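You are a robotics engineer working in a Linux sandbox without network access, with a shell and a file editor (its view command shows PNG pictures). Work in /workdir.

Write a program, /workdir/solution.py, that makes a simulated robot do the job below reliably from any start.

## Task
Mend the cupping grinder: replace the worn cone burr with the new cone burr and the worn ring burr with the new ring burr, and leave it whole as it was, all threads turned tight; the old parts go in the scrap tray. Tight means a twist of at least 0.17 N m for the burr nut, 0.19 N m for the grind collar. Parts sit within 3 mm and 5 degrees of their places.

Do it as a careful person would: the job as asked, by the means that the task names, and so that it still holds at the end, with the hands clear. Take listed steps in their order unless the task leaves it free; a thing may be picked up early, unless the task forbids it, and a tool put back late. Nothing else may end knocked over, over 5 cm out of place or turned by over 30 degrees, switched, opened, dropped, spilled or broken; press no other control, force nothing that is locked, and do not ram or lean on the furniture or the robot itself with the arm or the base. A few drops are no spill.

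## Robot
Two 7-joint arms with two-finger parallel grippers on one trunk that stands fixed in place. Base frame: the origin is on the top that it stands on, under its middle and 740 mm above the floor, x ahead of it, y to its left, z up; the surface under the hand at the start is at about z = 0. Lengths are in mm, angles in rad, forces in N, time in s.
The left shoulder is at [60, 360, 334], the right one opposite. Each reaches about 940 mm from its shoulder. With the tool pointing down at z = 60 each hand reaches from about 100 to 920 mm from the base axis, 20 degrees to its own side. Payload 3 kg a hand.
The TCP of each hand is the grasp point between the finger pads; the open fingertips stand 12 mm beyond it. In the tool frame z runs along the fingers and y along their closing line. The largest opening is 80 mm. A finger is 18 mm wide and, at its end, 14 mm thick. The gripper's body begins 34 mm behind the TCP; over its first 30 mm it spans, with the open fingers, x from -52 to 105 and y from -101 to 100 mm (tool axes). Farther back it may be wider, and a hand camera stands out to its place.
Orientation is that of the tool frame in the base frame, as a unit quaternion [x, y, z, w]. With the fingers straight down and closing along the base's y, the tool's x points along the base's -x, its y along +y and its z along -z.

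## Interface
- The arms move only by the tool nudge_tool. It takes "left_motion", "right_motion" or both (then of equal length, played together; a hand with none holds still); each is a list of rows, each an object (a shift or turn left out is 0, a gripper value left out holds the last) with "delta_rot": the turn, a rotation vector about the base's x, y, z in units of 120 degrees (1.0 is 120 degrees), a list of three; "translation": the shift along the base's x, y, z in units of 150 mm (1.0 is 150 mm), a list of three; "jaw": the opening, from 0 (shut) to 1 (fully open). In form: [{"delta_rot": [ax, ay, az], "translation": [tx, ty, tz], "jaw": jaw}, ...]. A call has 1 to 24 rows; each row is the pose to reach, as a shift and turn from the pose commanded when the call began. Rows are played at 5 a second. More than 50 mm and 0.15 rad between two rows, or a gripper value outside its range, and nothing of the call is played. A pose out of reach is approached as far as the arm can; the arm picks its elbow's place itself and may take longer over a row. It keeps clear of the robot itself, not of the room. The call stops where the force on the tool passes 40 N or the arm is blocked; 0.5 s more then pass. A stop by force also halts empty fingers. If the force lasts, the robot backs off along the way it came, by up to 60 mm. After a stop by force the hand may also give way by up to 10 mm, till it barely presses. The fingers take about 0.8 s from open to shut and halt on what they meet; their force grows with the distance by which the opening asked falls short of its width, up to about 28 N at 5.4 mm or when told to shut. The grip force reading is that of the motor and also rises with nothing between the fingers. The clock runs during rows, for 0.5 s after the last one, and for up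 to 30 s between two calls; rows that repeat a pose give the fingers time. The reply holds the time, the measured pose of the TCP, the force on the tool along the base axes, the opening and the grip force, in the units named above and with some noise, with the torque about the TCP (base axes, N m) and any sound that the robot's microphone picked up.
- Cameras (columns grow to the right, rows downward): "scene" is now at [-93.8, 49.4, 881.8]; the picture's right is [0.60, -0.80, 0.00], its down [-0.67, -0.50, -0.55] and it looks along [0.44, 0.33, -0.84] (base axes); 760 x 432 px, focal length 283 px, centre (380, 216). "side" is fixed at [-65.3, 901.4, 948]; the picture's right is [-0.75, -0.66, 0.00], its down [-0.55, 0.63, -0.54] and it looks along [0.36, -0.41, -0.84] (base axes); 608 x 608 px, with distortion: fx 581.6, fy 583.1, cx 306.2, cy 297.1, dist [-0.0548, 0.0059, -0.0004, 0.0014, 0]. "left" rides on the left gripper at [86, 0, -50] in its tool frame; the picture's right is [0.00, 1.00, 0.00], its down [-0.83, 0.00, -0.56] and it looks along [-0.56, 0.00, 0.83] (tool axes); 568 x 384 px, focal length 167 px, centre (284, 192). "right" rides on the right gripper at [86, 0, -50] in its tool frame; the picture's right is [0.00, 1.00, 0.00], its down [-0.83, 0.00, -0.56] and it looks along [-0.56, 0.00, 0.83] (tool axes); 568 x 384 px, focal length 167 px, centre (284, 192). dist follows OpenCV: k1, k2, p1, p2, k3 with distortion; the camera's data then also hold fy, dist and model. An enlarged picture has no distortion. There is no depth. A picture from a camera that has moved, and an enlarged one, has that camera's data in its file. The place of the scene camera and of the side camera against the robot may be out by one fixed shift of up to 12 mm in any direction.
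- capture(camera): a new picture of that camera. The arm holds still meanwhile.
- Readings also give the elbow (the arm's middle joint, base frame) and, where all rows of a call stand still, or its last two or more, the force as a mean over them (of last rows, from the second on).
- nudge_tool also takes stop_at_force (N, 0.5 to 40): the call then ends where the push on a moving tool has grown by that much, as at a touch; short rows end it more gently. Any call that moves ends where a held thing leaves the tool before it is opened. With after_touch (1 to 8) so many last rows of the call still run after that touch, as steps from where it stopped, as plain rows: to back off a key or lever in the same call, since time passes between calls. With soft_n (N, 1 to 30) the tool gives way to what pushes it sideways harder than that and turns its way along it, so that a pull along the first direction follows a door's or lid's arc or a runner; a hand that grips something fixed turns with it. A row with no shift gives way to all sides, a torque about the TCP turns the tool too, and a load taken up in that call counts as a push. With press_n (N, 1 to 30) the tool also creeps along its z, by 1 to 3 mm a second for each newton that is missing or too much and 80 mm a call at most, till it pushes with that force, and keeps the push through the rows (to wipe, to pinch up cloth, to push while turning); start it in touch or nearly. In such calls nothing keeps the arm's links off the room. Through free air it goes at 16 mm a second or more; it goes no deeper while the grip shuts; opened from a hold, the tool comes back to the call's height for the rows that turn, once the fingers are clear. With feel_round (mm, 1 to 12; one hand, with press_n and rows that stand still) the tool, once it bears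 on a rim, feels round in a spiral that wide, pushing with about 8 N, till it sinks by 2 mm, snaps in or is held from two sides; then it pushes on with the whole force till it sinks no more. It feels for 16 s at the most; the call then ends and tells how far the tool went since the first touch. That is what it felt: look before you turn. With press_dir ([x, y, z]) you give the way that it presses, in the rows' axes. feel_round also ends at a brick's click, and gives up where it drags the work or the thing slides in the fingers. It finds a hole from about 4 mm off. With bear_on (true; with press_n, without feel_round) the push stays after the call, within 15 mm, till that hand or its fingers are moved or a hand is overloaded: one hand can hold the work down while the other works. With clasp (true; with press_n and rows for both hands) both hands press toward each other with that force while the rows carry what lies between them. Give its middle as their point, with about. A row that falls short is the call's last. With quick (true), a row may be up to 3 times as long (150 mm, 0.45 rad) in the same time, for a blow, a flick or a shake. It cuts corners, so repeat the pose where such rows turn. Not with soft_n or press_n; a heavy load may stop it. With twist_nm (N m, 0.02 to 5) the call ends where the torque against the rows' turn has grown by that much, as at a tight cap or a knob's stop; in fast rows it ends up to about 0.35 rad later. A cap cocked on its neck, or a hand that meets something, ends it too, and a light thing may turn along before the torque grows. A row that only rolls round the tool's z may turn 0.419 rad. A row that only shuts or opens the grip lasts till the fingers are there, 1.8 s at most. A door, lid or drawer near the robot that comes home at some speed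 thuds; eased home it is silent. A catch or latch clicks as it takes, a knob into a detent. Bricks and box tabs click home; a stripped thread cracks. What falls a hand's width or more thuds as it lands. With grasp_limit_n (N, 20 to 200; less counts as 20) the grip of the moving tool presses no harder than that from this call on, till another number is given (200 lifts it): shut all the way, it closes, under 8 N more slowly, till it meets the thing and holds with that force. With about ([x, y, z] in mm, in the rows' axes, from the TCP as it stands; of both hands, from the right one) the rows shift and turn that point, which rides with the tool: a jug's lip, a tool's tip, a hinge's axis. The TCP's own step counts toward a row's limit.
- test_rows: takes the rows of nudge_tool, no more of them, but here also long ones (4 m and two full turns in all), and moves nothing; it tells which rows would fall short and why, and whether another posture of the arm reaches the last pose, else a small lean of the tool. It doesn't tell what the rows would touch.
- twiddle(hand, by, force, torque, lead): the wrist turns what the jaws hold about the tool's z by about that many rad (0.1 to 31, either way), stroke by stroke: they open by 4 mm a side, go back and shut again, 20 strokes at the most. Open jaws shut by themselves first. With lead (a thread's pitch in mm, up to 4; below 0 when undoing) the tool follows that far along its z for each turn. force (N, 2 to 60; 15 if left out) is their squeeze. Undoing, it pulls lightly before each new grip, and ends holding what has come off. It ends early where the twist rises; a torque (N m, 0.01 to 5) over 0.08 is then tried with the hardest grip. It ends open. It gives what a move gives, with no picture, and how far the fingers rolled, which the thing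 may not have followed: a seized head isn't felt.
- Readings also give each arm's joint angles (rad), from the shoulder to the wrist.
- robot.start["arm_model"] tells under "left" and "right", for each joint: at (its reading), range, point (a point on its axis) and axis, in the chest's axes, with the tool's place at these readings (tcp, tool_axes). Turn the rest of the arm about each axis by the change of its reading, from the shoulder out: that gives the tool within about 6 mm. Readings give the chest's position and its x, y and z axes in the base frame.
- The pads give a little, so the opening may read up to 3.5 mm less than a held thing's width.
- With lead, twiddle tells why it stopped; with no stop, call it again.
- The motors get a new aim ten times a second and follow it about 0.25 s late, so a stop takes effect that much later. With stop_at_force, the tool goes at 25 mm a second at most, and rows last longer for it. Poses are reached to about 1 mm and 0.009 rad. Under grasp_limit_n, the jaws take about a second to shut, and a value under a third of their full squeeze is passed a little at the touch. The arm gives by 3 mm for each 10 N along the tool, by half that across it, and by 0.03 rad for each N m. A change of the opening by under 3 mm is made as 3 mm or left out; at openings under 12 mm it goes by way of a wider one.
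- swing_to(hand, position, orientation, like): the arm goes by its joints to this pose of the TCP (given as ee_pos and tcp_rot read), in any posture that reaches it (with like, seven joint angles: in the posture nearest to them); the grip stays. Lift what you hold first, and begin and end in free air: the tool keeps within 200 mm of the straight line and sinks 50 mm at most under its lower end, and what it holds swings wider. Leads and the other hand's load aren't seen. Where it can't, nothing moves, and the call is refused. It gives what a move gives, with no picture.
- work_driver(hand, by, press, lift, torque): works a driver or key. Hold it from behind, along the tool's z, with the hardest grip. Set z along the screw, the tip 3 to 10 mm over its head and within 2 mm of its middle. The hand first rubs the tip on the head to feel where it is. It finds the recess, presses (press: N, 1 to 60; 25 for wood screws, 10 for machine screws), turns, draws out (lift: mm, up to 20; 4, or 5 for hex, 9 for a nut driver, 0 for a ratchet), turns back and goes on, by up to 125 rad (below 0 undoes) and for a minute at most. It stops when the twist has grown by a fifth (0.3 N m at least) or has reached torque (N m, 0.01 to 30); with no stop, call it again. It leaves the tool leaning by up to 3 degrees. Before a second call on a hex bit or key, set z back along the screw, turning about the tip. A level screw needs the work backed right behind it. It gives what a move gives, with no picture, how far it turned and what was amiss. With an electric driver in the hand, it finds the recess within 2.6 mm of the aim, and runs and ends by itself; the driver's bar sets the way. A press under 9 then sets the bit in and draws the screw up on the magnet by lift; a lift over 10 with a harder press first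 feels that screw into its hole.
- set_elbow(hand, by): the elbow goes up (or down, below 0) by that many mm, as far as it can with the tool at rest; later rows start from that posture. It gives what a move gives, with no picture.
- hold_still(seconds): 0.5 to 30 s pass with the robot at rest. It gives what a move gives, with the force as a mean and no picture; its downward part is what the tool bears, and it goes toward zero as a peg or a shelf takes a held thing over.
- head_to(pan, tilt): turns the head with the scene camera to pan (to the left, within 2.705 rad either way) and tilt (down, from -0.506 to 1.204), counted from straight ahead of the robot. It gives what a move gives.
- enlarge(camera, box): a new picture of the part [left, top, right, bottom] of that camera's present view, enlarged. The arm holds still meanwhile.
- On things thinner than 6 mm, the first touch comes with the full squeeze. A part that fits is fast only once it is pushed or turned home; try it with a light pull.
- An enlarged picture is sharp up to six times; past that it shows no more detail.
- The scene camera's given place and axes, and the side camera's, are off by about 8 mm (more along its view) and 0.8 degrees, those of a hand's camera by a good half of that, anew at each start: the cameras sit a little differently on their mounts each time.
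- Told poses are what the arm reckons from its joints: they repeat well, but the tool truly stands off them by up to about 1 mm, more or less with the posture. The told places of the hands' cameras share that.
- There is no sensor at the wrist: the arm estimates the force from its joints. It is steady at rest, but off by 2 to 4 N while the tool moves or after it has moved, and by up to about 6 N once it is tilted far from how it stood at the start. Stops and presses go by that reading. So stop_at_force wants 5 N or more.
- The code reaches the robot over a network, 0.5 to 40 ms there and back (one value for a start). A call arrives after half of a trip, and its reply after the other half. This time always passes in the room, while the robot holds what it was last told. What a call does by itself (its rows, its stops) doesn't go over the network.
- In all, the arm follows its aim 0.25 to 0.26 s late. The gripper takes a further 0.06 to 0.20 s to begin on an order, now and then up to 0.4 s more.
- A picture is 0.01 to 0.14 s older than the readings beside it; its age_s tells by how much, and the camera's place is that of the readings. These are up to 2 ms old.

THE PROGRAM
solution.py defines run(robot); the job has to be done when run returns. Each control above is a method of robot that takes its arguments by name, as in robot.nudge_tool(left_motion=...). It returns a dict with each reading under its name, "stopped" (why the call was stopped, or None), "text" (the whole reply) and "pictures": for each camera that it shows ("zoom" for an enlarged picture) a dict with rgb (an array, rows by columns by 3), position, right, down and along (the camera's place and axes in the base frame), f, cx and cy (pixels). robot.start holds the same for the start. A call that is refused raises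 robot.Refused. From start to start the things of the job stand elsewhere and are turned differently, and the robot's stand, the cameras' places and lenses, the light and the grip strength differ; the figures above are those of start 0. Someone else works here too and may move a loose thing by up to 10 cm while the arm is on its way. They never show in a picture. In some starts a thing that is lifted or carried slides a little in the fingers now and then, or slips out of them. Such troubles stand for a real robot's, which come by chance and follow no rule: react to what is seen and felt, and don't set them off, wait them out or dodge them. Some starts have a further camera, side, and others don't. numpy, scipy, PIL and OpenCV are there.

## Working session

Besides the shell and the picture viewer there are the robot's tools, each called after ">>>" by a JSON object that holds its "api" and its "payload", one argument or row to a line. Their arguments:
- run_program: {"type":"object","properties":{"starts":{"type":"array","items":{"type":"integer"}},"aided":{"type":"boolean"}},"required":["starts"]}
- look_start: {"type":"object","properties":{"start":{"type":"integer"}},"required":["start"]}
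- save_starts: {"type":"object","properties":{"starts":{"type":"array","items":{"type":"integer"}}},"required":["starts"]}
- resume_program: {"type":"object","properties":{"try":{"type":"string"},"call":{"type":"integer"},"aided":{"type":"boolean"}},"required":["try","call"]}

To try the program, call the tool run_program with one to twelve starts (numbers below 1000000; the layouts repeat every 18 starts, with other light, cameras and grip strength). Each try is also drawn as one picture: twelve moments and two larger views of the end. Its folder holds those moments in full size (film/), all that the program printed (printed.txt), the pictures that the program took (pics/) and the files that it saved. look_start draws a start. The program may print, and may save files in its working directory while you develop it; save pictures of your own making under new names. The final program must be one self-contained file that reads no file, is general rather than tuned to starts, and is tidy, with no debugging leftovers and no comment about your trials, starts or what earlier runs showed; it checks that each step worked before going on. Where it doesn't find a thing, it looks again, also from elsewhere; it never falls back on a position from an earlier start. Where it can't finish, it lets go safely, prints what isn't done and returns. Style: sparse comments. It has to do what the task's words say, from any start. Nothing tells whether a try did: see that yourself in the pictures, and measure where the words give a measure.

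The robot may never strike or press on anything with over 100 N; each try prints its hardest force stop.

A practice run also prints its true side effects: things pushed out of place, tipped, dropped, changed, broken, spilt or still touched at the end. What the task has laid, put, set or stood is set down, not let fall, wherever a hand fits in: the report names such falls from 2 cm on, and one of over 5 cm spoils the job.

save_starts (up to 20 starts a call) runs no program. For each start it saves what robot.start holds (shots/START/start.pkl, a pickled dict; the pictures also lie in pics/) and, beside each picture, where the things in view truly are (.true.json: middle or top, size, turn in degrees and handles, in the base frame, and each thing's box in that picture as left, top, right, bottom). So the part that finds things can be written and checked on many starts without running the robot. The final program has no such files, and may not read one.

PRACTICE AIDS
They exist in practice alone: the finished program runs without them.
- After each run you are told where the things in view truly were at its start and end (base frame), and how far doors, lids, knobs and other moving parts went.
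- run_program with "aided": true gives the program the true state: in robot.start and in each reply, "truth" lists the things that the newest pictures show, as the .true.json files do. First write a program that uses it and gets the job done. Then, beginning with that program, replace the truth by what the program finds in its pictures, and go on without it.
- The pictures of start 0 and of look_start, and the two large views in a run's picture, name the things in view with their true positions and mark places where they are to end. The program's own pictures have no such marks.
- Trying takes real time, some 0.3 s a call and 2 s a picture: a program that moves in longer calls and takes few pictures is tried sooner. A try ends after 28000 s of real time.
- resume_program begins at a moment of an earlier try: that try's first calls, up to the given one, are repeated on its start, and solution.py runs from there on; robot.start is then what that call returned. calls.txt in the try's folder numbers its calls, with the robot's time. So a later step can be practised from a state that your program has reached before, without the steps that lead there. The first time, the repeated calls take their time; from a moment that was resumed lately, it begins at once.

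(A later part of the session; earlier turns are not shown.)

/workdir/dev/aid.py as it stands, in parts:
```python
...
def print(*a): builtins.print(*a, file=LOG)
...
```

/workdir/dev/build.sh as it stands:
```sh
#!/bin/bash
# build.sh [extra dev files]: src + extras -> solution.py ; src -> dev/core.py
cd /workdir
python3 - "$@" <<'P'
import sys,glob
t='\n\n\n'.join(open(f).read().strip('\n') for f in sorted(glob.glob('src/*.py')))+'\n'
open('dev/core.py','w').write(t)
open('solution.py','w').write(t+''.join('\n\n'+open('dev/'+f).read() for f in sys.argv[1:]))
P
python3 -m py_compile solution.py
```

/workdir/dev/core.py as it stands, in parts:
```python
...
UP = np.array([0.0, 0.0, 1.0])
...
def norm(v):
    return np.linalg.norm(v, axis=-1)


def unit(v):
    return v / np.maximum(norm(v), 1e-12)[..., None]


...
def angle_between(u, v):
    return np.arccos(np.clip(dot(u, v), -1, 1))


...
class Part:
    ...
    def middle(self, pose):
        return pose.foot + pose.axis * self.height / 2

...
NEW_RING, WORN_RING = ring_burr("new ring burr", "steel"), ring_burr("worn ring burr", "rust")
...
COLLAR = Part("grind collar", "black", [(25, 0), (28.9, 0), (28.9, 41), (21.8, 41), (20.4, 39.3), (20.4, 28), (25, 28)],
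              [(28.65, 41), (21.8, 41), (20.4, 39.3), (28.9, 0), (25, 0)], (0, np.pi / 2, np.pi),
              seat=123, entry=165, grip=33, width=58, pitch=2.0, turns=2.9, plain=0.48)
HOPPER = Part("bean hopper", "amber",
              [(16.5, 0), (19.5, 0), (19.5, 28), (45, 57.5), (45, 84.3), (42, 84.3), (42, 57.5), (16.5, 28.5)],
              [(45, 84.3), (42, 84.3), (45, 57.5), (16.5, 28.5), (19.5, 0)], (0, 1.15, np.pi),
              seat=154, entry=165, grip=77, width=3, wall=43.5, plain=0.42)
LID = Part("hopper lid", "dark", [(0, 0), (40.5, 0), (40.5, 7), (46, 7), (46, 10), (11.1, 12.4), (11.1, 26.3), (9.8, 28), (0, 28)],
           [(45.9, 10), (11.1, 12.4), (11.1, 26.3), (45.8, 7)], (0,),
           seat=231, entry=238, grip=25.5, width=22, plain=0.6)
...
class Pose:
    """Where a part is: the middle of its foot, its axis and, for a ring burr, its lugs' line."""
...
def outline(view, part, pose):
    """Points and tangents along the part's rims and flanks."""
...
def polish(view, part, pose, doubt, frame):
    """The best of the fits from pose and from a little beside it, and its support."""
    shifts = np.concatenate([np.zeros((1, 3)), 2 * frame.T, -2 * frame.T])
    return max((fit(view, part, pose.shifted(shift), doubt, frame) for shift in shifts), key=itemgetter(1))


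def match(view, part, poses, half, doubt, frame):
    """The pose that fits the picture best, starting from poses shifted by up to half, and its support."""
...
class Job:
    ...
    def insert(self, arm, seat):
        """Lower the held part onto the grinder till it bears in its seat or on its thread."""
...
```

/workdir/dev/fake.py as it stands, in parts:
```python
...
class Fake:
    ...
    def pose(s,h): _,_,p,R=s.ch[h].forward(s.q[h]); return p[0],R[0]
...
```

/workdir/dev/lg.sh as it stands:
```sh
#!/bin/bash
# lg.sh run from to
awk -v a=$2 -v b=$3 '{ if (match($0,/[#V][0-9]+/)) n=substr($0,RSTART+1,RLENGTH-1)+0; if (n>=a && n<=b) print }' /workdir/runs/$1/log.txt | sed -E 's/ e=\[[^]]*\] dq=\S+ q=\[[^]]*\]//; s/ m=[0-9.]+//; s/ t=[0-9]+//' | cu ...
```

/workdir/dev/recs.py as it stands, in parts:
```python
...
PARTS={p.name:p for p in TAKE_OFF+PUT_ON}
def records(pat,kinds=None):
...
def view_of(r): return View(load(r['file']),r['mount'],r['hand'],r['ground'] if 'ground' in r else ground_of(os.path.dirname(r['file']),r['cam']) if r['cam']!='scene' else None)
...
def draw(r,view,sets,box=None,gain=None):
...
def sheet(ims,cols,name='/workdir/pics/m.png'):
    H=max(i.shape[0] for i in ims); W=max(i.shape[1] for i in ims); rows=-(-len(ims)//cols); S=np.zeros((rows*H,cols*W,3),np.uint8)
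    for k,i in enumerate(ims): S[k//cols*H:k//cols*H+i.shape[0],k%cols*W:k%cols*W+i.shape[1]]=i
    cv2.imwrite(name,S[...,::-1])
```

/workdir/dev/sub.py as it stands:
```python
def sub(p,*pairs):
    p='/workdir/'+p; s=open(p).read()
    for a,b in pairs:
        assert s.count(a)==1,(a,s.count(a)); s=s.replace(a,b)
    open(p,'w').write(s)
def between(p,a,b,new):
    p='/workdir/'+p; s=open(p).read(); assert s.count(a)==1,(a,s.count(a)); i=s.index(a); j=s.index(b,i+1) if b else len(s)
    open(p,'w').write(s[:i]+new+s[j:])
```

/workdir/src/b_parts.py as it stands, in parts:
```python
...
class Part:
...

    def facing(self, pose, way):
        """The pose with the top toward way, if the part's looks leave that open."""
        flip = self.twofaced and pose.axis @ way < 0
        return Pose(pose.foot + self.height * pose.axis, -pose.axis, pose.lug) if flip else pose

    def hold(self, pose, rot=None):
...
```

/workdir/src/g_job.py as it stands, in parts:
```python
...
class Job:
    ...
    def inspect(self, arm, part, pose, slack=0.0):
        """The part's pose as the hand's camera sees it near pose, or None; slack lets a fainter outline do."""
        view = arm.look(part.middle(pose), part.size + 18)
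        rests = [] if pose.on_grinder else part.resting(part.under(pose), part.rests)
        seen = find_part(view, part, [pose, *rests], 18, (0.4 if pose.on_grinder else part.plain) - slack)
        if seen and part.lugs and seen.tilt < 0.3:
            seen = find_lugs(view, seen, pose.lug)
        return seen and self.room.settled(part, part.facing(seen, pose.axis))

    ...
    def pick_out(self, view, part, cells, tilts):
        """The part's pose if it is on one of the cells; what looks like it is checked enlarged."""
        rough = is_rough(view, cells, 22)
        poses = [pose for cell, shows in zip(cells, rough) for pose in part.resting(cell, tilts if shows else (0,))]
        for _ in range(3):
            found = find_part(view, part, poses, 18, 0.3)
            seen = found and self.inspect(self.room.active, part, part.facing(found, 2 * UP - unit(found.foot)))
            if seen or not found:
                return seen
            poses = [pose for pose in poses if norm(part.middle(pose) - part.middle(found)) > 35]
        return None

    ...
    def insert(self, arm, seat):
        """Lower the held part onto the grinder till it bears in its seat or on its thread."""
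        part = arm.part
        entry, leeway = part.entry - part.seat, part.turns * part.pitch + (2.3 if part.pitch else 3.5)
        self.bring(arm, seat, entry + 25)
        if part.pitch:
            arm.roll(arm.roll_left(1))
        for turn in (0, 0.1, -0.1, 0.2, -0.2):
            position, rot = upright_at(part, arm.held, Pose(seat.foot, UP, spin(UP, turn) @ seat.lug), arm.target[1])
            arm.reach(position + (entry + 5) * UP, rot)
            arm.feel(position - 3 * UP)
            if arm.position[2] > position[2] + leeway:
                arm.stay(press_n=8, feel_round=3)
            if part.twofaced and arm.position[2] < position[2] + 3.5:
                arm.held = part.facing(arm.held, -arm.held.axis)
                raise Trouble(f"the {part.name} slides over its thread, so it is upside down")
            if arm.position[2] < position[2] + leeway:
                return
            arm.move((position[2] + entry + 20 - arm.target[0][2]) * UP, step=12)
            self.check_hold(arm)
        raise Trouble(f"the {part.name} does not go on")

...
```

```bash
cd /workdir && dev/lg.sh 039_start400032 430 530 190 | grep -v "REFUSED"
```

```text
  #430 l swing p=[355.2 42.1 83.1] yaw=0.79 tilt=0.00 F=[0.8 0.0 1.4] Tz=0.23 o=51.9 g=0  
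  V431 grind collar n=35 half=18 s=0.65/0.43 got=[355.6 41.9 20.9] tilt=0 truth=[356.0 41.0 21.0] yaw=83 tilt=0 err=[-0.4 0.9 -0.1]
  #432 l n2 d=[0.0 0.0 0.0] rz=0.00 jaw=72 p=[355.2 42.3 83.1] yaw=0.79 tilt=0.00 F=[0.7 0.1 1.2] Tz=0.24 o=71.7 g=0  
  #433 l n1 d=[0.1 -0.0 -28.0] rz=0.00 p=[355.5 42.2 55.2] yaw=0.79 tilt=0.00 F=[0.1 -0.6 -0.7] Tz=0.13 o=71.7 g=0  
  #434 l n6 d=[0.0 0.0 -22.0] rz=0.00 stop_=7 p=[355.7 41.7 33.4] yaw=0.79 tilt=0.00 F=[0.9 -0.4 0.8] Tz=0.35 o=71.7 g=0  
  #435 l n2 d=[0.0 0.0 0.0] rz=0.00 jaw=0 p=[355.7 41.6 33.4] yaw=0.79 tilt=0.00 F=[0.8 -0.5 0.8] Tz=0.36 o=58.7 g=26  
  #436 l n5 d=[0.0 0.0 50.0] rz=0.00 p=[355.7 42.4 83.2] yaw=0.79 tilt=0.00 F=[-0.5 -0.6 -0.5] Tz=-0.01 o=58.7 g=26  
  V437 held grind collar s=0.77 moved=[-0.0 1.1 -0.6] tilt=0.3 (was 0.0) err=[-0.1 1.6 0.1] [356.0 42.0 71.0] yaw=84 tilt=0 lug=-166
insert ['left', ''] #437 real=1066 cpu=70
  #438 l swing p=[396.9 106.5 124.0] yaw=0.78 tilt=0.00 F=[-0.2 -1.7 0.3] Tz=0.06 o=0.0 g=16 STOP stopped (left hand): the held thing left the tool; the commanded pose is now the measured on
  TROUBLE something slipped from the left hand
recover ['grind collar'] #438 real=1069 cpu=70
  #439 l n2 d=[0.0 0.0 0.0] rz=0.00 jaw=21 p=[396.7 107.3 124.0] yaw=0.78 tilt=0.00 F=[0.4 -0.9 -0.1] Tz=0.21 o=21.1 g=0  
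  #440 l n4 d=[-0.2 0.1 50.0] rz=0.00 p=[396.1 107.4 173.8] yaw=0.79 tilt=0.00 F=[0.4 -1.3 0.1] Tz=0.06 o=21.1 g=0  
search ['', '[397.0 106.5 91.2]'] #440 real=1070 cpu=70
  #441 l swing p=[358.6 97.1 360.2] yaw=0.25 tilt=0.01 F=[-0.7 1.0 0.0] Tz=0.14 o=21.1 g=0  
  V442 grind collar n=1812 half=18 s=0.28/0.3 got=None truth=[245.0 166.0 29.0] yaw=66 tilt=90 err=
  V443 grind collar n=942 half=18 s=0.76/0.3 got=[244.5 166.1 31.1] tilt=91 truth=[245.0 166.0 29.0] yaw=66 tilt=90 err=[-0.5 0.1 2.1]
  V444 grind collar n=35 half=18 s=0.75/0.48 got=[244.6 167.1 28.9] tilt=90 truth=[245.0 166.0 29.0] yaw=66 tilt=90 err=[-0.4 1.1 -0.1]
confirm ['grind collar', ''] #444 real=1093 cpu=82
  #445 l swing p=[278.5 105.8 360.2] yaw=-1.07 tilt=0.00 F=[0.8 0.2 0.1] Tz=0.02 o=21.1 g=0  
  V446 grind collar n=35 half=18 s=0.80/0.48 got=[243.9 166.2 27.9] tilt=90 truth=[245.0 166.0 29.0] yaw=66 tilt=90 err=[-1.1 0.2 -1.1]
install ['grind collar'] #446 real=1096 cpu=83
take ['grind collar', ''] #446 real=1096 cpu=83
  #447 l swing p=[448.4 146.3 228.5] yaw=-1.26 tilt=0.73 F=[0.8 -1.6 2.1] Tz=0.30 o=21.1 g=0  
  #448 l swing p=[246.5 181.5 93.8] yaw=-1.72 tilt=0.30 F=[0.5 -0.5 0.0] Tz=0.01 o=21.1 g=0  
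  V449 grind collar n=35 half=18 s=0.78/0.43 got=[244.5 166.9 29.8] tilt=90 truth=[245.0 166.0 29.0] yaw=66 tilt=90 err=[-0.5 0.9 0.8]
  #450 l swing p=[538.2 199.6 230.4] yaw=-1.99 tilt=0.67 F=[0.4 -1.3 0.8] Tz=0.20 o=21.1 g=0  
  #451 l swing p=[458.5 150.9 400.3] yaw=-2.35 tilt=0.00 F=[-0.3 -0.5 0.8] Tz=0.08 o=21.1 g=0  
  #452 l swing p=[267.0 176.2 90.6] yaw=-2.77 tilt=0.50 F=[-1.6 -0.2 0.8] Tz=0.23 o=21.1 g=0  
  V453 grind collar n=35 half=18 s=0.64/0.43 got=[243.9 166.5 28.8] tilt=90 truth=[245.0 166.0 29.0] yaw=66 tilt=90 err=[-1.1 0.5 -0.2]
  #454 l n2 d=[0.0 0.0 0.0] rz=0.00 jaw=80 p=[267.0 176.2 90.8] yaw=-2.77 tilt=0.50 F=[-1.3 0.0 0.7] Tz=0.20 o=80.1 g=0  
  #455 l n1 d=[-13.1 -5.3 -24.5] rz=0.00 p=[253.8 171.0 65.7] yaw=-2.77 tilt=0.50 F=[-0.8 -0.6 -0.1] Tz=0.16 o=80.1 g=0  
  #456 l n6 d=[-9.8 -3.8 -19.3] rz=0.00 stop_=7 p=[244.1 166.4 46.6] yaw=-2.77 tilt=0.50 F=[-1.3 -0.2 -0.6] Tz=0.15 o=80.1 g=0  
  #457 l n2 d=[0.0 0.0 0.0] rz=0.00 jaw=0 p=[243.8 166.8 46.6] yaw=-2.77 tilt=0.50 F=[-1.0 -0.8 -0.4] Tz=0.18 o=40.8 g=25  
  #458 l n5 d=[0.0 0.0 50.0] rz=0.00 p=[243.9 167.2 96.8] yaw=-2.77 tilt=0.50 F=[-1.3 0.9 -0.5] Tz=-0.03 o=40.8 g=25  
  V459 held grind collar s=0.41 None err=[-4.8 -0.2 2.5] [249.0 169.0 79.0] yaw=19 tilt=90 lug=66
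lay_aside ['left', '', ''] #459 real=1117 cpu=86
  #460 l swing p=[338.7 89.3 261.4] yaw=2.79 tilt=0.08 F=[-0.2 -0.5 0.2] Tz=0.01 o=40.8 g=25  
  #461 l swing p=[355.9 17.0 90.7] yaw=1.58 tilt=0.50 F=[0.9 -2.3 1.1] Tz=0.08 o=40.8 g=25  
  V462 held grind collar s=0.37 None err=[-4.4 0.0 2.3] [356.0 12.0 73.0] yaw=-92 tilt=90 lug=-45
set_down ['left', '[355.8 40.9 0.0]'] #462 real=1124 cpu=87
  #463 l n2 d=[-0.0 24.0 -18.9] rz=0.00 p=[354.8 40.6 71.5] yaw=1.57 tilt=0.50 F=[-0.2 -1.1 0.5] Tz=0.04 o=40.6 g=25  
  #464 l n6 d=[0.0 0.0 -21.0] rz=0.00 stop_=7 p=[355.4 41.5 50.7] yaw=1.57 tilt=0.50 F=[0.0 -2.0 -1.4] Tz=0.14 o=40.6 g=25  
  #465 l n6 d=[0.0 0.0 -12.0] rz=0.00 stop_=7 p=[356.0 40.9 46.4] yaw=1.58 tilt=0.50 F=[0.3 -2.1 -0.1] Tz=0.11 o=40.6 g=25 TOUCH 
  #466 l n2 d=[0.0 0.0 0.0] rz=0.00 jaw=50 p=[355.9 40.9 46.4] yaw=1.58 tilt=0.50 F=[0.2 -2.0 -0.3] Tz=0.11 o=49.6 g=0  
  #467 l n4 d=[0.2 -23.8 43.9] rz=0.00 p=[355.7 17.4 90.7] yaw=1.58 tilt=0.50 F=[-0.4 -1.5 0.3] Tz=-0.27 o=49.6 g=0  
  V468 grind collar n=35 half=18 s=0.97/0.43 got=[355.6 36.6 29.3] tilt=90 truth=[356.0 35.0 29.0] yaw=-92 tilt=90 err=[-0.4 1.6 0.3]
take ['grind collar', ''] #468 real=1132 cpu=88
  #469 l swing p=[357.8 21.8 400.2] yaw=2.81 tilt=0.00 F=[1.0 -1.0 0.5] Tz=0.15 o=49.6 g=0  
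  #470 l swing p=[306.8 38.0 67.0] yaw=3.12 tilt=0.80 F=[1.9 -0.8 1.4] Tz=0.07 o=49.6 g=0  
  V471 grind collar n=35 half=18 s=0.78/0.43 got=[356.4 37.0 28.9] tilt=90 truth=[356.0 35.0 29.0] yaw=-92 tilt=90 err=[0.4 2.0 -0.1]
  #472 l swing p=[426.9 99.5 400.2] yaw=-0.96 tilt=0.00 F=[0.9 0.2 0.3] Tz=0.07 o=49.6 g=0  
  #473 l swing p=[411.1 35.1 60.0] yaw=-0.04 tilt=1.00 F=[-2.3 0.6 -1.9] Tz=0.41 o=49.6 g=0  
  V474 grind collar n=35 half=18 s=0.56/0.43 got=[355.0 35.6 28.1] tilt=91 truth=[356.0 35.0 29.0] yaw=-92 tilt=90 err=[-1.0 0.6 -0.9]
  #475 l swing p=[428.1 101.7 400.3] yaw=-0.97 tilt=0.00 F=[0.9 0.7 -0.1] Tz=0.02 o=49.6 g=0  
  #476 l swing p=[306.2 37.6 67.5] yaw=3.10 tilt=0.80 F=[2.0 -3.1 2.1] Tz=0.33 o=49.6 g=0  
  V477 grind collar n=35 half=18 s=0.71/0.43 got=[355.7 36.5 31.5] tilt=88 truth=[356.0 35.0 29.0] yaw=-92 tilt=90 err=[-0.3 1.5 2.5]
  #478 l swing p=[427.6 100.3 399.9] yaw=-0.96 tilt=0.00 F=[0.3 0.1 -0.1] Tz=0.02 o=49.6 g=0  
  #479 l swing p=[410.3 35.0 60.8] yaw=-0.03 tilt=1.00 F=[-1.8 -0.7 -1.5] Tz=0.12 o=49.6 g=0  
  V480 grind collar n=35 half=18 s=0.56/0.43 got=[354.6 35.8 28.0] tilt=90 truth=[356.0 35.0 29.0] yaw=-92 tilt=90 err=[-1.4 0.8 -1.0]
  #481 l swing p=[427.8 101.6 400.0] yaw=-0.96 tilt=0.00 F=[0.4 -0.8 0.8] Tz=0.02 o=49.6 g=0  
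  #482 l swing p=[306.2 38.3 67.1] yaw=3.10 tilt=0.80 F=[0.6 -1.7 3.5] Tz=0.18 o=49.6 g=0  
  V483 grind collar n=35 half=18 s=0.78/0.43 got=[356.3 37.1 29.0] tilt=90 truth=[356.0 35.0 29.0] yaw=-92 tilt=90 err=[0.3 2.1 0.0]
  #484 l swing p=[427.6 99.9 400.3] yaw=-0.96 tilt=0.00 F=[1.5 1.2 1.4] Tz=0.00 o=49.6 g=0  
  #485 l swing p=[411.4 35.0 59.8] yaw=-0.04 tilt=1.00 F=[-2.8 -0.5 -2.3] Tz=0.06 o=49.6 g=0  
  V486 grind collar n=35 half=18 s=0.55/0.43 got=[354.8 35.3 28.0] tilt=91 truth=[356.0 35.0 29.0] yaw=-92 tilt=90 err=[-1.2 0.3 -1.0]
  #487 l swing p=[428.3 101.2 399.7] yaw=-0.96 tilt=0.00 F=[-0.3 -1.6 0.0] Tz=-0.07 o=49.6 g=0  
  #488 l swing p=[306.1 37.6 67.0] yaw=3.10 tilt=0.80 F=[0.6 -1.3 2.5] Tz=0.15 o=49.6 g=0  
  V489 grind collar n=35 half=18 s=0.78/0.43 got=[357.2 37.1 28.7] tilt=88 truth=[356.0 35.0 29.0] yaw=-92 tilt=90 err=[1.2 2.1 -0.3]
  #490 l swing p=[428.3 101.2 400.3] yaw=-0.96 tilt=0.00 F=[-1.3 -0.4 0.5] Tz=-0.08 o=49.6 g=0  
  #491 l swing p=[412.1 35.7 60.2] yaw=-0.03 tilt=1.00 F=[-2.7 -0.8 -1.9] Tz=0.19 o=49.6 g=0  
  V492 grind collar n=35 half=18 s=0.53/0.43 got=[354.7 35.4 27.4] tilt=91 truth=[356.0 35.0 29.0] yaw=-92 tilt=90 err=[-1.3 0.4 -1.6]
  TROUBLE the grind collar cannot be seen well
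recover ['grind collar'] #492 real=1179 cpu=95
  #493 l n2 d=[0.0 0.0 0.0] rz=0.00 jaw=59 p=[411.8 35.8 61.1] yaw=-0.03 tilt=1.00 F=[-2.3 -0.9 -2.0] Tz=0.10 o=58.7 g=0  
  #494 l n4 d=[42.1 -1.4 26.9] rz=0.00 p=[453.1 34.3 87.8] yaw=-0.03 tilt=1.00 F=[-2.8 -0.1 -2.3] Tz=0.06 o=58.7 g=0  
search ['', '[375.2 34.6 29.3]'] #494 real=1181 cpu=95
  #495 l swing p=[345.1 61.0 360.1] yaw=-0.72 tilt=0.00 F=[-0.6 -0.7 1.3] Tz=0.02 o=58.7 g=0  
  V496 grind collar n=2576 half=18 s=0.82/0.3 got=[355.7 36.7 30.8] tilt=89 truth=[356.0 35.0 29.0] yaw=-92 tilt=90 err=[-0.3 1.7 1.8]
  V497 grind collar n=35 half=18 s=0.70/0.48 got=[356.0 36.5 29.4] tilt=90 truth=[356.0 35.0 29.0] yaw=-92 tilt=90 err=[0.0 1.5 0.4]
confirm ['grind collar', ''] #497 real=1198 cpu=105
  #498 l swing p=[286.1 41.1 359.8] yaw=3.08 tilt=0.00 F=[0.6 -1.3 0.2] Tz=0.16 o=58.7 g=0  
  V499 grind collar n=35 half=18 s=0.79/0.48 got=[355.8 37.7 28.2] tilt=90 truth=[356.0 35.0 29.0] yaw=-92 tilt=90 err=[-0.2 2.7 -0.8]
install ['grind collar'] #499 real=1202 cpu=105
take ['grind collar', ''] #499 real=1202 cpu=105
  #500 l swing p=[307.1 39.4 66.7] yaw=3.11 tilt=0.80 F=[1.7 -2.8 1.0] Tz=0.24 o=58.7 g=0  
  V501 grind collar n=35 half=18 s=0.79/0.43 got=[356.3 37.0 29.1] tilt=90 truth=[356.0 35.0 29.0] yaw=-92 tilt=90 err=[0.3 2.0 0.1]
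  #502 l swing p=[427.0 99.8 400.2] yaw=-0.96 tilt=0.00 F=[-0.2 -0.5 1.4] Tz=-0.07 o=58.7 g=0  
  #503 l swing p=[411.0 35.0 60.1] yaw=-0.03 tilt=1.00 F=[-2.7 -0.5 -1.2] Tz=0.22 o=58.7 g=0  
  V504 grind collar n=35 half=18 s=0.55/0.43 got=[354.9 35.8 28.2] tilt=90 truth=[356.0 35.0 29.0] yaw=-92 tilt=90 err=[-1.1 0.8 -0.8]
  #505 l swing p=[428.2 100.9 400.4] yaw=-0.96 tilt=0.00 F=[0.4 -0.6 0.5] Tz=-0.07 o=58.7 g=0  
  #506 l swing p=[306.8 37.4 66.6] yaw=3.10 tilt=0.80 F=[0.6 -2.4 0.8] Tz=0.29 o=58.7 g=0  
  V507 grind collar n=35 half=18 s=0.76/0.43 got=[356.7 37.4 28.3] tilt=91 truth=[356.0 35.0 29.0] yaw=-92 tilt=90 err=[0.7 2.4 -0.7]
  #508 l n2 d=[0.0 0.0 0.0] rz=0.00 jaw=72 p=[306.1 37.3 66.9] yaw=3.10 tilt=0.80 F=[0.5 -2.3 0.8] Tz=0.26 o=71.7 g=0  
  #509 l n1 d=[21.9 1.0 -18.8] rz=-0.00 p=[329.0 38.7 47.9] yaw=3.10 tilt=0.80 F=[0.3 -1.5 0.6] Tz=0.11 o=71.7 g=0  
  #510 l n6 d=[15.8 -0.6 -15.3] rz=0.00 stop_=7 p=[344.4 38.0 32.5] yaw=3.10 tilt=0.80 F=[0.6 -0.9 3.7] Tz=0.15 o=71.7 g=0  
  #511 l n2 d=[0.0 0.0 0.0] rz=0.00 jaw=0 p=[344.4 37.9 33.0] yaw=3.10 tilt=0.80 F=[0.4 -0.9 3.5] Tz=0.16 o=57.8 g=26  
  #512 l n5 d=[0.0 0.0 50.0] rz=0.00 p=[344.1 38.5 83.5] yaw=3.10 tilt=0.80 F=[0.9 -1.3 1.2] Tz=-0.07 o=57.8 g=26  
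  V513 held grind collar s=0.82 moved=[-0.4 -1.4 -0.4] tilt=90.2 (was 91.5) err=[-0.1 -1.5 -0.0] [356.0 38.0 80.0] yaw=-92 tilt=90 lug=-92
lay_aside ['left', '', ''] #513 real=1225 cpu=108
  #514 l swing p=[398.3 63.8 399.9] yaw=-3.14 tilt=0.00 F=[0.1 -0.5 -1.0] Tz=0.15 o=57.8 g=26  
  #515 l swing p=[378.6 17.6 75.8] yaw=2.36 tilt=0.65 F=[-0.1 -1.0 -1.9] Tz=0.25 o=57.8 g=25  
  V516 held grind collar s=0.79 moved=[-1.2 -0.1 0.4] tilt=6.1 (was 7.0) err=[-1.7 -0.4 -0.2] [377.0 19.0 63.0] yaw=-135 tilt=7 lug=-135
set_down ['left', '[355.8 40.9 0.0]'] #516 real=1240 cpu=110
  #517 l n2 d=[-20.6 20.5 -15.7] rz=0.00 p=[357.6 38.5 60.2] yaw=2.36 tilt=0.65 F=[-0.8 -1.6 -2.3] Tz=-0.04 o=57.8 g=26  
  #518 l n6 d=[0.0 0.0 -21.0] rz=0.00 stop_=7 p=[358.1 38.3 39.1] yaw=2.36 tilt=0.65 F=[-1.2 -0.2 -1.6] Tz=0.20 o=57.8 g=25  
  #519 l n6 d=[0.0 0.0 -12.0] rz=0.00 stop_=7 p=[358.2 38.6 35.5] yaw=2.36 tilt=0.65 F=[-1.0 1.1 -1.7] Tz=0.00 o=57.8 g=26 TOUCH 
  #520 l n2 d=[0.0 0.0 0.0] rz=0.00 jaw=67 p=[358.2 38.6 35.6] yaw=2.36 tilt=0.65 F=[-1.0 1.2 -1.1] Tz=0.01 o=66.8 g=0  
  #521 l n4 d=[21.4 -21.4 39.8] rz=0.00 p=[379.5 17.2 76.3] yaw=2.36 tilt=0.65 F=[-1.0 -0.8 -2.8] Tz=-0.07 o=66.8 g=0  
  V522 grind collar n=35 half=18 s=0.47/0.43 got=[363.7 38.5 30.7] tilt=90 truth=[357.0 39.0 21.0] yaw=-135 tilt=0 err=[6.7 -0.5 9.7]
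take ['grind collar', ''] #522 real=1251 cpu=110
  #523 l swing p=[352.0 17.7 399.8] yaw=-2.63 tilt=0.00 F=[-0.3 0.6 -0.8] Tz=0.00 o=66.8 g=0  
  #524 l swing p=[315.2 5.0 51.4] yaw=-2.54 tilt=1.20 F=[-0.5 -3.3 1.4] Tz=0.15 o=66.8 g=0  
  V525 grind collar n=35 half=18 s=0.66/0.43 got=[356.8 40.4 21.9] tilt=1 truth=[357.0 39.0 21.0] yaw=-135 tilt=0 err=[-0.2 1.4 0.9]
  #526 l swing p=[357.4 40.6 330.7] yaw=0.00 tilt=0.00 F=[-0.6 -0.1 -0.1] Tz=0.02 o=66.8 g=0  
  #527 l swing p=[357.0 40.6 83.0] yaw=0.00 tilt=0.00 F=[-0.1 -0.6 1.1] Tz=0.11 o=66.8 g=0  
  V528 grind collar n=35 half=18 s=0.61/0.43 got=[356.3 40.5 21.0] tilt=1 truth=[357.0 39.0 21.0] yaw=-135 tilt=0 err=[-0.7 1.5 -0.0]
  #529 l n2 d=[0.0 0.0 0.0] rz=0.00 jaw=72 p=[356.8 40.8 82.7] yaw=0.00 tilt=0.00 F=[-0.3 -0.6 0.7] Tz=0.10 o=71.7 g=0  
  #530 l n1 d=[-0.5 -0.2 -28.0] rz=0.00 p=[355.8 40.1 55.4] yaw=0.00 tilt=0.00 F=[1.0 1.2 0.6] Tz=0.29 o=71.7 g=0  
```

```bash
cd /workdir && cat > dev/t_col.py <<'P'
import sys; sys.path.insert(0,'/workdir/dev')
from recs import *
ims=[];ims2=[]
for r in records('039_start400032',('part','held')):
    if r['n'] in (453,471,474,522):
        v=view_of(r); P=Pose(*r['got']); print(r['n'],P.axis,r['s'])
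        ims.append(draw(r,v,[],(COLLAR.middle(P),48),0.5)); ims2.append(draw(r,v,[(outline(v,COLLAR,P)[0],(0,255,0))],(COLLAR.middle(P),48),0.5))
sheet(ims+ims2,4,'/tmp/col.png')
P
OMP_NUM_THREADS=1 python3 dev/t_col.py
```

```text
453 [ 0.92 -0.4  -0.  ] 0.6438388854320145
471 [ 1.   -0.04 -0.  ] 0.7819025689964438
474 [-1.    0.04 -0.01] 0.5561230437024518
522 [-0.83 -0.56 -0.01] 0.473449869329171
```

View /tmp/col.png

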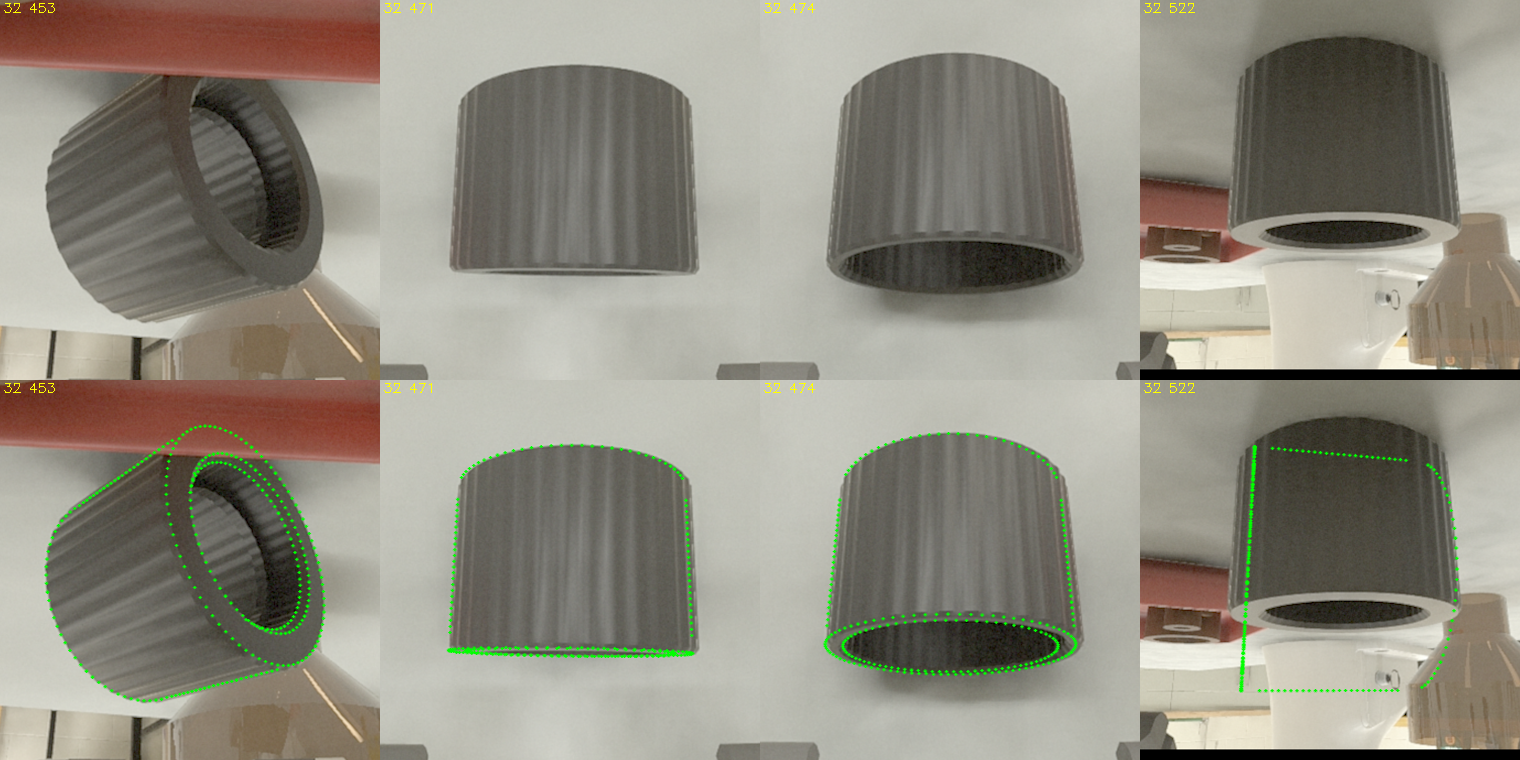

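```bash
cd /workdir && cat > dev/t_tie.py <<'P'
import sys,collections; sys.path.insert(0,'/workdir/dev')
from recs import *
doubt=(3,3,2,.03,.03,.1); half=int(sys.argv[1]); k=0
for pat in ('039_*','038_*','03[2-5]_*','028_*','031_*'):
  for r in records(pat,('part',)):
    if r['got'] is None or r['cam']=='scene' or r['t'] is None or r['half']!=18 or r['need']<0.36 or r['poses'] is None or len(r['poses'])<5: continue
    p=PARTS[r['part']]; got=Pose(*r['got']); prior=Pose(*r['poses'][0])
    odd=r['t']['tilt']>5 or got.tilt>0.3 or prior.tilt>0.3
    if p.twofaced or p in (LID,HOPPER) or (not odd and not (pat[:3] in('038','039') and p in (NEW_RING,COLLAR))): continue
    k+=1
    if k%2!=half: continue
    v=view_of(r)
    kept,w=polish(v,p,prior,doubt,np.eye(3))
    flip=Pose(got.foot+p.height*got.axis,-got.axis,got.lug); _,wf=polish(v,p,flip,doubt,np.eye(3))
    e=unit(v.eye-p.middle(got))@got.axis
    print('odd' if odd else 'up ',r['run'][4:],r['n'],p.name,'dist %.0f'%norm(v.eye-got.foot),'true tilt',r['t']['tilt'],'got %.0f s=%.2f'%(np.degrees(got.tilt),r['s']),'prior %.0f off %.0f s=%.2f'%(np.degrees(prior.tilt),np.degrees(angle_between(prior.axis,got.axis)),w),'flipgap %.2f'%(r['s']-wf),'cos %.2f'%e,flush=True)
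P
export OMP_NUM_THREADS=1; (timeout 560 python3 dev/t_tie.py 0 > /tmp/a0.txt & timeout 560 python3 dev/t_tie.py 1 > /tmp/a1.txt; wait); cat /tmp/a0.txt /tmp/a1.txt | grep ^odd | grep -v "cone" | sort -k2,2 -k3,3n | cut -c5-; echo; cat /tmp/a0.txt /tmp/a1.txt | python3 -c "
import sys,re,collections,numpy as np
d=collections.defaultdict(list)
for l in sys.stdin:
    m=re.match(r'(\S+)\s+\S+ \d+ (.*?) dist (\d+).*flipgap (\S+)',l); d[m[1],m[2],int(m[3])>280].append(float(m[4]))
for k in sorted(d): print(k,len(d[k]),np.percentile(d[k],[0,5,25,50,100]).round(2))"
```

```text
start178 443 new ring burr dist 462 true tilt 0 got 1 s=0.80 prior 180 off 179 s=0.52 flipgap 0.27 cos 0.91
start400032 444 grind collar dist 390 true tilt 90 got 90 s=0.75 prior 91 off 1 s=0.72 flipgap 0.06 cos 0.19
start400032 446 grind collar dist 375 true tilt 90 got 90 s=0.80 prior 90 off 180 s=0.75 flipgap 0.05 cos 0.02
start400032 449 grind collar dist 127 true tilt 90 got 90 s=0.78 prior 90 off 180 s=0.68 flipgap 0.04 cos -0.23
start400032 453 grind collar dist 142 true tilt 90 got 90 s=0.64 prior 90 off 0 s=0.65 flipgap 0.21 cos 0.60
start400032 468 grind collar dist 124 true tilt 90 got 90 s=0.97 prior 90 off 47 s=0.28 flipgap -0.00 cos -0.05
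start400032 471 grind collar dist 124 true tilt 90 got 90 s=0.78 prior 90 off 179 s=0.73 flipgap 0.02 cos -0.20
start400032 474 grind collar dist 123 true tilt 90 got 91 s=0.56 prior 90 off 179 s=0.53 flipgap 0.04 cos -0.38
start400032 477 grind collar dist 122 true tilt 90 got 88 s=0.71 prior 91 off 179 s=0.76 flipgap 0.02 cos -0.17
start400032 480 grind collar dist 124 true tilt 90 got 90 s=0.56 prior 88 off 179 s=0.59 flipgap 0.04 cos -0.37
start400032 483 grind collar dist 123 true tilt 90 got 90 s=0.78 prior 90 off 180 s=0.68 flipgap 0.02 cos -0.20
start400032 486 grind collar dist 123 true tilt 90 got 91 s=0.55 prior 90 off 179 s=0.54 flipgap 0.01 cos -0.38
start400032 489 grind collar dist 124 true tilt 90 got 88 s=0.78 prior 91 off 179 s=0.67 flipgap 0.04 cos -0.18
start400032 492 grind collar dist 124 true tilt 90 got 91 s=0.53 prior 88 off 179 s=0.57 flipgap -0.00 cos -0.39
start400032 497 grind collar dist 390 true tilt 90 got 90 s=0.70 prior 89 off 179 s=0.70 flipgap 0.05 cos 0.19
start400032 499 grind collar dist 373 true tilt 90 got 90 s=0.79 prior 90 off 0 s=0.79 flipgap -0.01 cos -0.02
start400032 501 grind collar dist 123 true tilt 90 got 90 s=0.79 prior 90 off 180 s=0.78 flipgap 0.01 cos -0.20
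start400032 504 grind collar dist 123 true tilt 90 got 90 s=0.55 prior 90 off 179 s=0.53 flipgap 0.01 cos -0.37
start400032 507 grind collar dist 131 true tilt 90 got 91 s=0.76 prior 90 off 1 s=0.69 flipgap -0.03 cos 0.18
start400032 522 grind collar dist 115 true tilt 0 got 90 s=0.47 prior 6 off 89 s=0.44 flipgap -0.01 cos -0.18
start400032 525 grind collar dist 153 true tilt 0 got 1 s=0.66 prior 90 off 91 s=0.28 flipgap 0.22 cos 0.88

('odd', 'grind collar', False) 16 [-0.03 -0.02  0.01  0.02  0.22]
('odd', 'grind collar', True) 4 [-0.01 -0.    0.04  0.05  0.06]
('odd', 'new cone burr', False) 7 [0.33 0.33 0.34 0.35 0.6 ]
('odd', 'new cone burr', True) 3 [0.19 0.2  0.26 0.32 0.32]
('odd', 'new ring burr', True) 1 [0.27 0.27 0.27 0.27 0.27]
('odd', 'worn cone burr', False) 4 [0.33 0.33 0.34 0.37 0.45]
('up', 'grind collar', False) 49 [0.11 0.12 0.19 0.22 0.29]
('up', 'grind collar', True) 2 [0.14 0.15 0.17 0.2  0.25]
('up', 'new ring burr', False) 41 [0.13 0.15 0.18 0.28 0.35]
('up', 'new ring burr', True) 50 [0.13 0.17 0.24 0.3  0.39]
```

```bash
cd /workdir && python3 - <<'P'
import sys; sys.path.insert(0,'dev')
from sub import sub
sub('src/b_parts.py',('''    def facing(self, pose, way):
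        """The pose with the top toward way, if the part's looks leave that open."""
        flip = self.twofaced and pose.axis @ way < 0
''','''    def facing(self, pose, way, eye):
        """The pose with the top toward way, if the part's looks leave that open, as a drum's do from the side."""
        sidelong = np.pi / 2 in self.rests and abs(unit(eye - self.middle(pose)) @ pose.axis) < 0.45
        return self.flipped(pose) if (self.twofaced or sidelong) and pose.axis @ way < 0 else pose

    def flipped(self, pose):
'''),('''        return Pose(pose.foot + self.height * pose.axis, -pose.axis, pose.lug) if flip else pose
''','''        return Pose(pose.foot + self.height * pose.axis, -pose.axis, pose.lug)
'''))
sub('src/g_job.py',('part.facing(seen, pose.axis))','part.facing(seen, pose.axis, view.eye))'),
('part.facing(found, 2 * UP - unit(found.foot)))','part.facing(found, 2 * UP - unit(found.foot), view.eye))'),
('arm.held = part.facing(arm.held, -arm.held.axis)','arm.held = part.flipped(arm.held)'))
P
dev/build.sh aid.py; grep -n "facing\|flipped" src/*.py; cat > dev/t_col2.py <<'P'
import sys,collections; sys.path.insert(0,'/workdir/dev')
from recs import *
doubt=(3,3,2,.03,.03,.1)
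def collar(R,top,foot,inner=25,c=0.0):
    prof=[(25,0),(R,0),(R,41),(21.8,41),(20.4,39.3),(20.4,28),(25,28)] if not c else [(25,0),(foot,0),(R,c),(R,41-c),(top,41),(21.8,41),(20.4,39.3),(20.4,28),(25,28)]
    return Part('grind collar','black',prof,[(top,41),(21.8,41),(20.4,39.3),(foot,0) if not c else (R,c),(inner,0)],(0,np.pi/2,np.pi),123,165,33,58)
V={'now':COLLAR,'29.2':collar(29.2,28.65,29.2),'29.5':collar(29.5,28.65,29.5),'29.3c':collar(29.3,28.65,28.6,25,0.7),'29.3c26':collar(29.3,28.65,28.6,26,0.7),'29.3t':collar(29.3,28.9,28.6,26,0.7)}
D=collections.defaultdict(list)
for pat in ('039_*','038_start40001*','032_start128'):
  for r in records(pat,('part',)):
    if r['part']!='grind collar' or r['got'] is None or r['poses'] is None or r['t'] is None or r['n']==522 or r['need']<.33: continue
    v=view_of(r); got=Pose(*r['got']); key='lying' if r['t']['tilt']>5 else 'grinder' if got.on_grinder else 'table'
    D[key].append([polish(v,p,got,doubt,np.eye(3))[1] for p in V.values()])
print(list(V))
for k,a in D.items(): print(k,len(a),'mean',np.mean(a,0),'min',np.min(a,0))
P
OMP_NUM_THREADS=1 timeout 570 python3 dev/t_col2.py
```

```text
src/b_parts.py:61:    def facing(self, pose, way, eye):
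src/b_parts.py:64:        return self.flipped(pose) if (self.twofaced or sidelong) and pose.axis @ way < 0 else pose
src/b_parts.py:66:    def flipped(self, pose):
src/g_job.py:129:        return seen and self.room.settled(part, part.facing(seen, pose.axis, view.eye))
src/g_job.py:145:            seen = found and self.inspect(self.room.active, part, part.facing(found, 2 * UP - unit(found.foot), view.eye))
src/g_job.py:403:                arm.held = part.flipped(arm.held)
['now', '29.2', '29.5', '29.3c', '29.3c26', '29.3t']
grinder 40 mean [0.55 0.57 0.58 0.6  0.63 0.57] min [0.41 0.44 0.45 0.46 0.49 0.47]
table 44 mean [0.62 0.62 0.62 0.64 0.68 0.64] min [0.46 0.48 0.49 0.51 0.53 0.46]
lying 18 mean [0.72 0.74 0.77 0.73 0.76 0.73] min [0.56 0.58 0.62 0.64 0.64 0.62]
```

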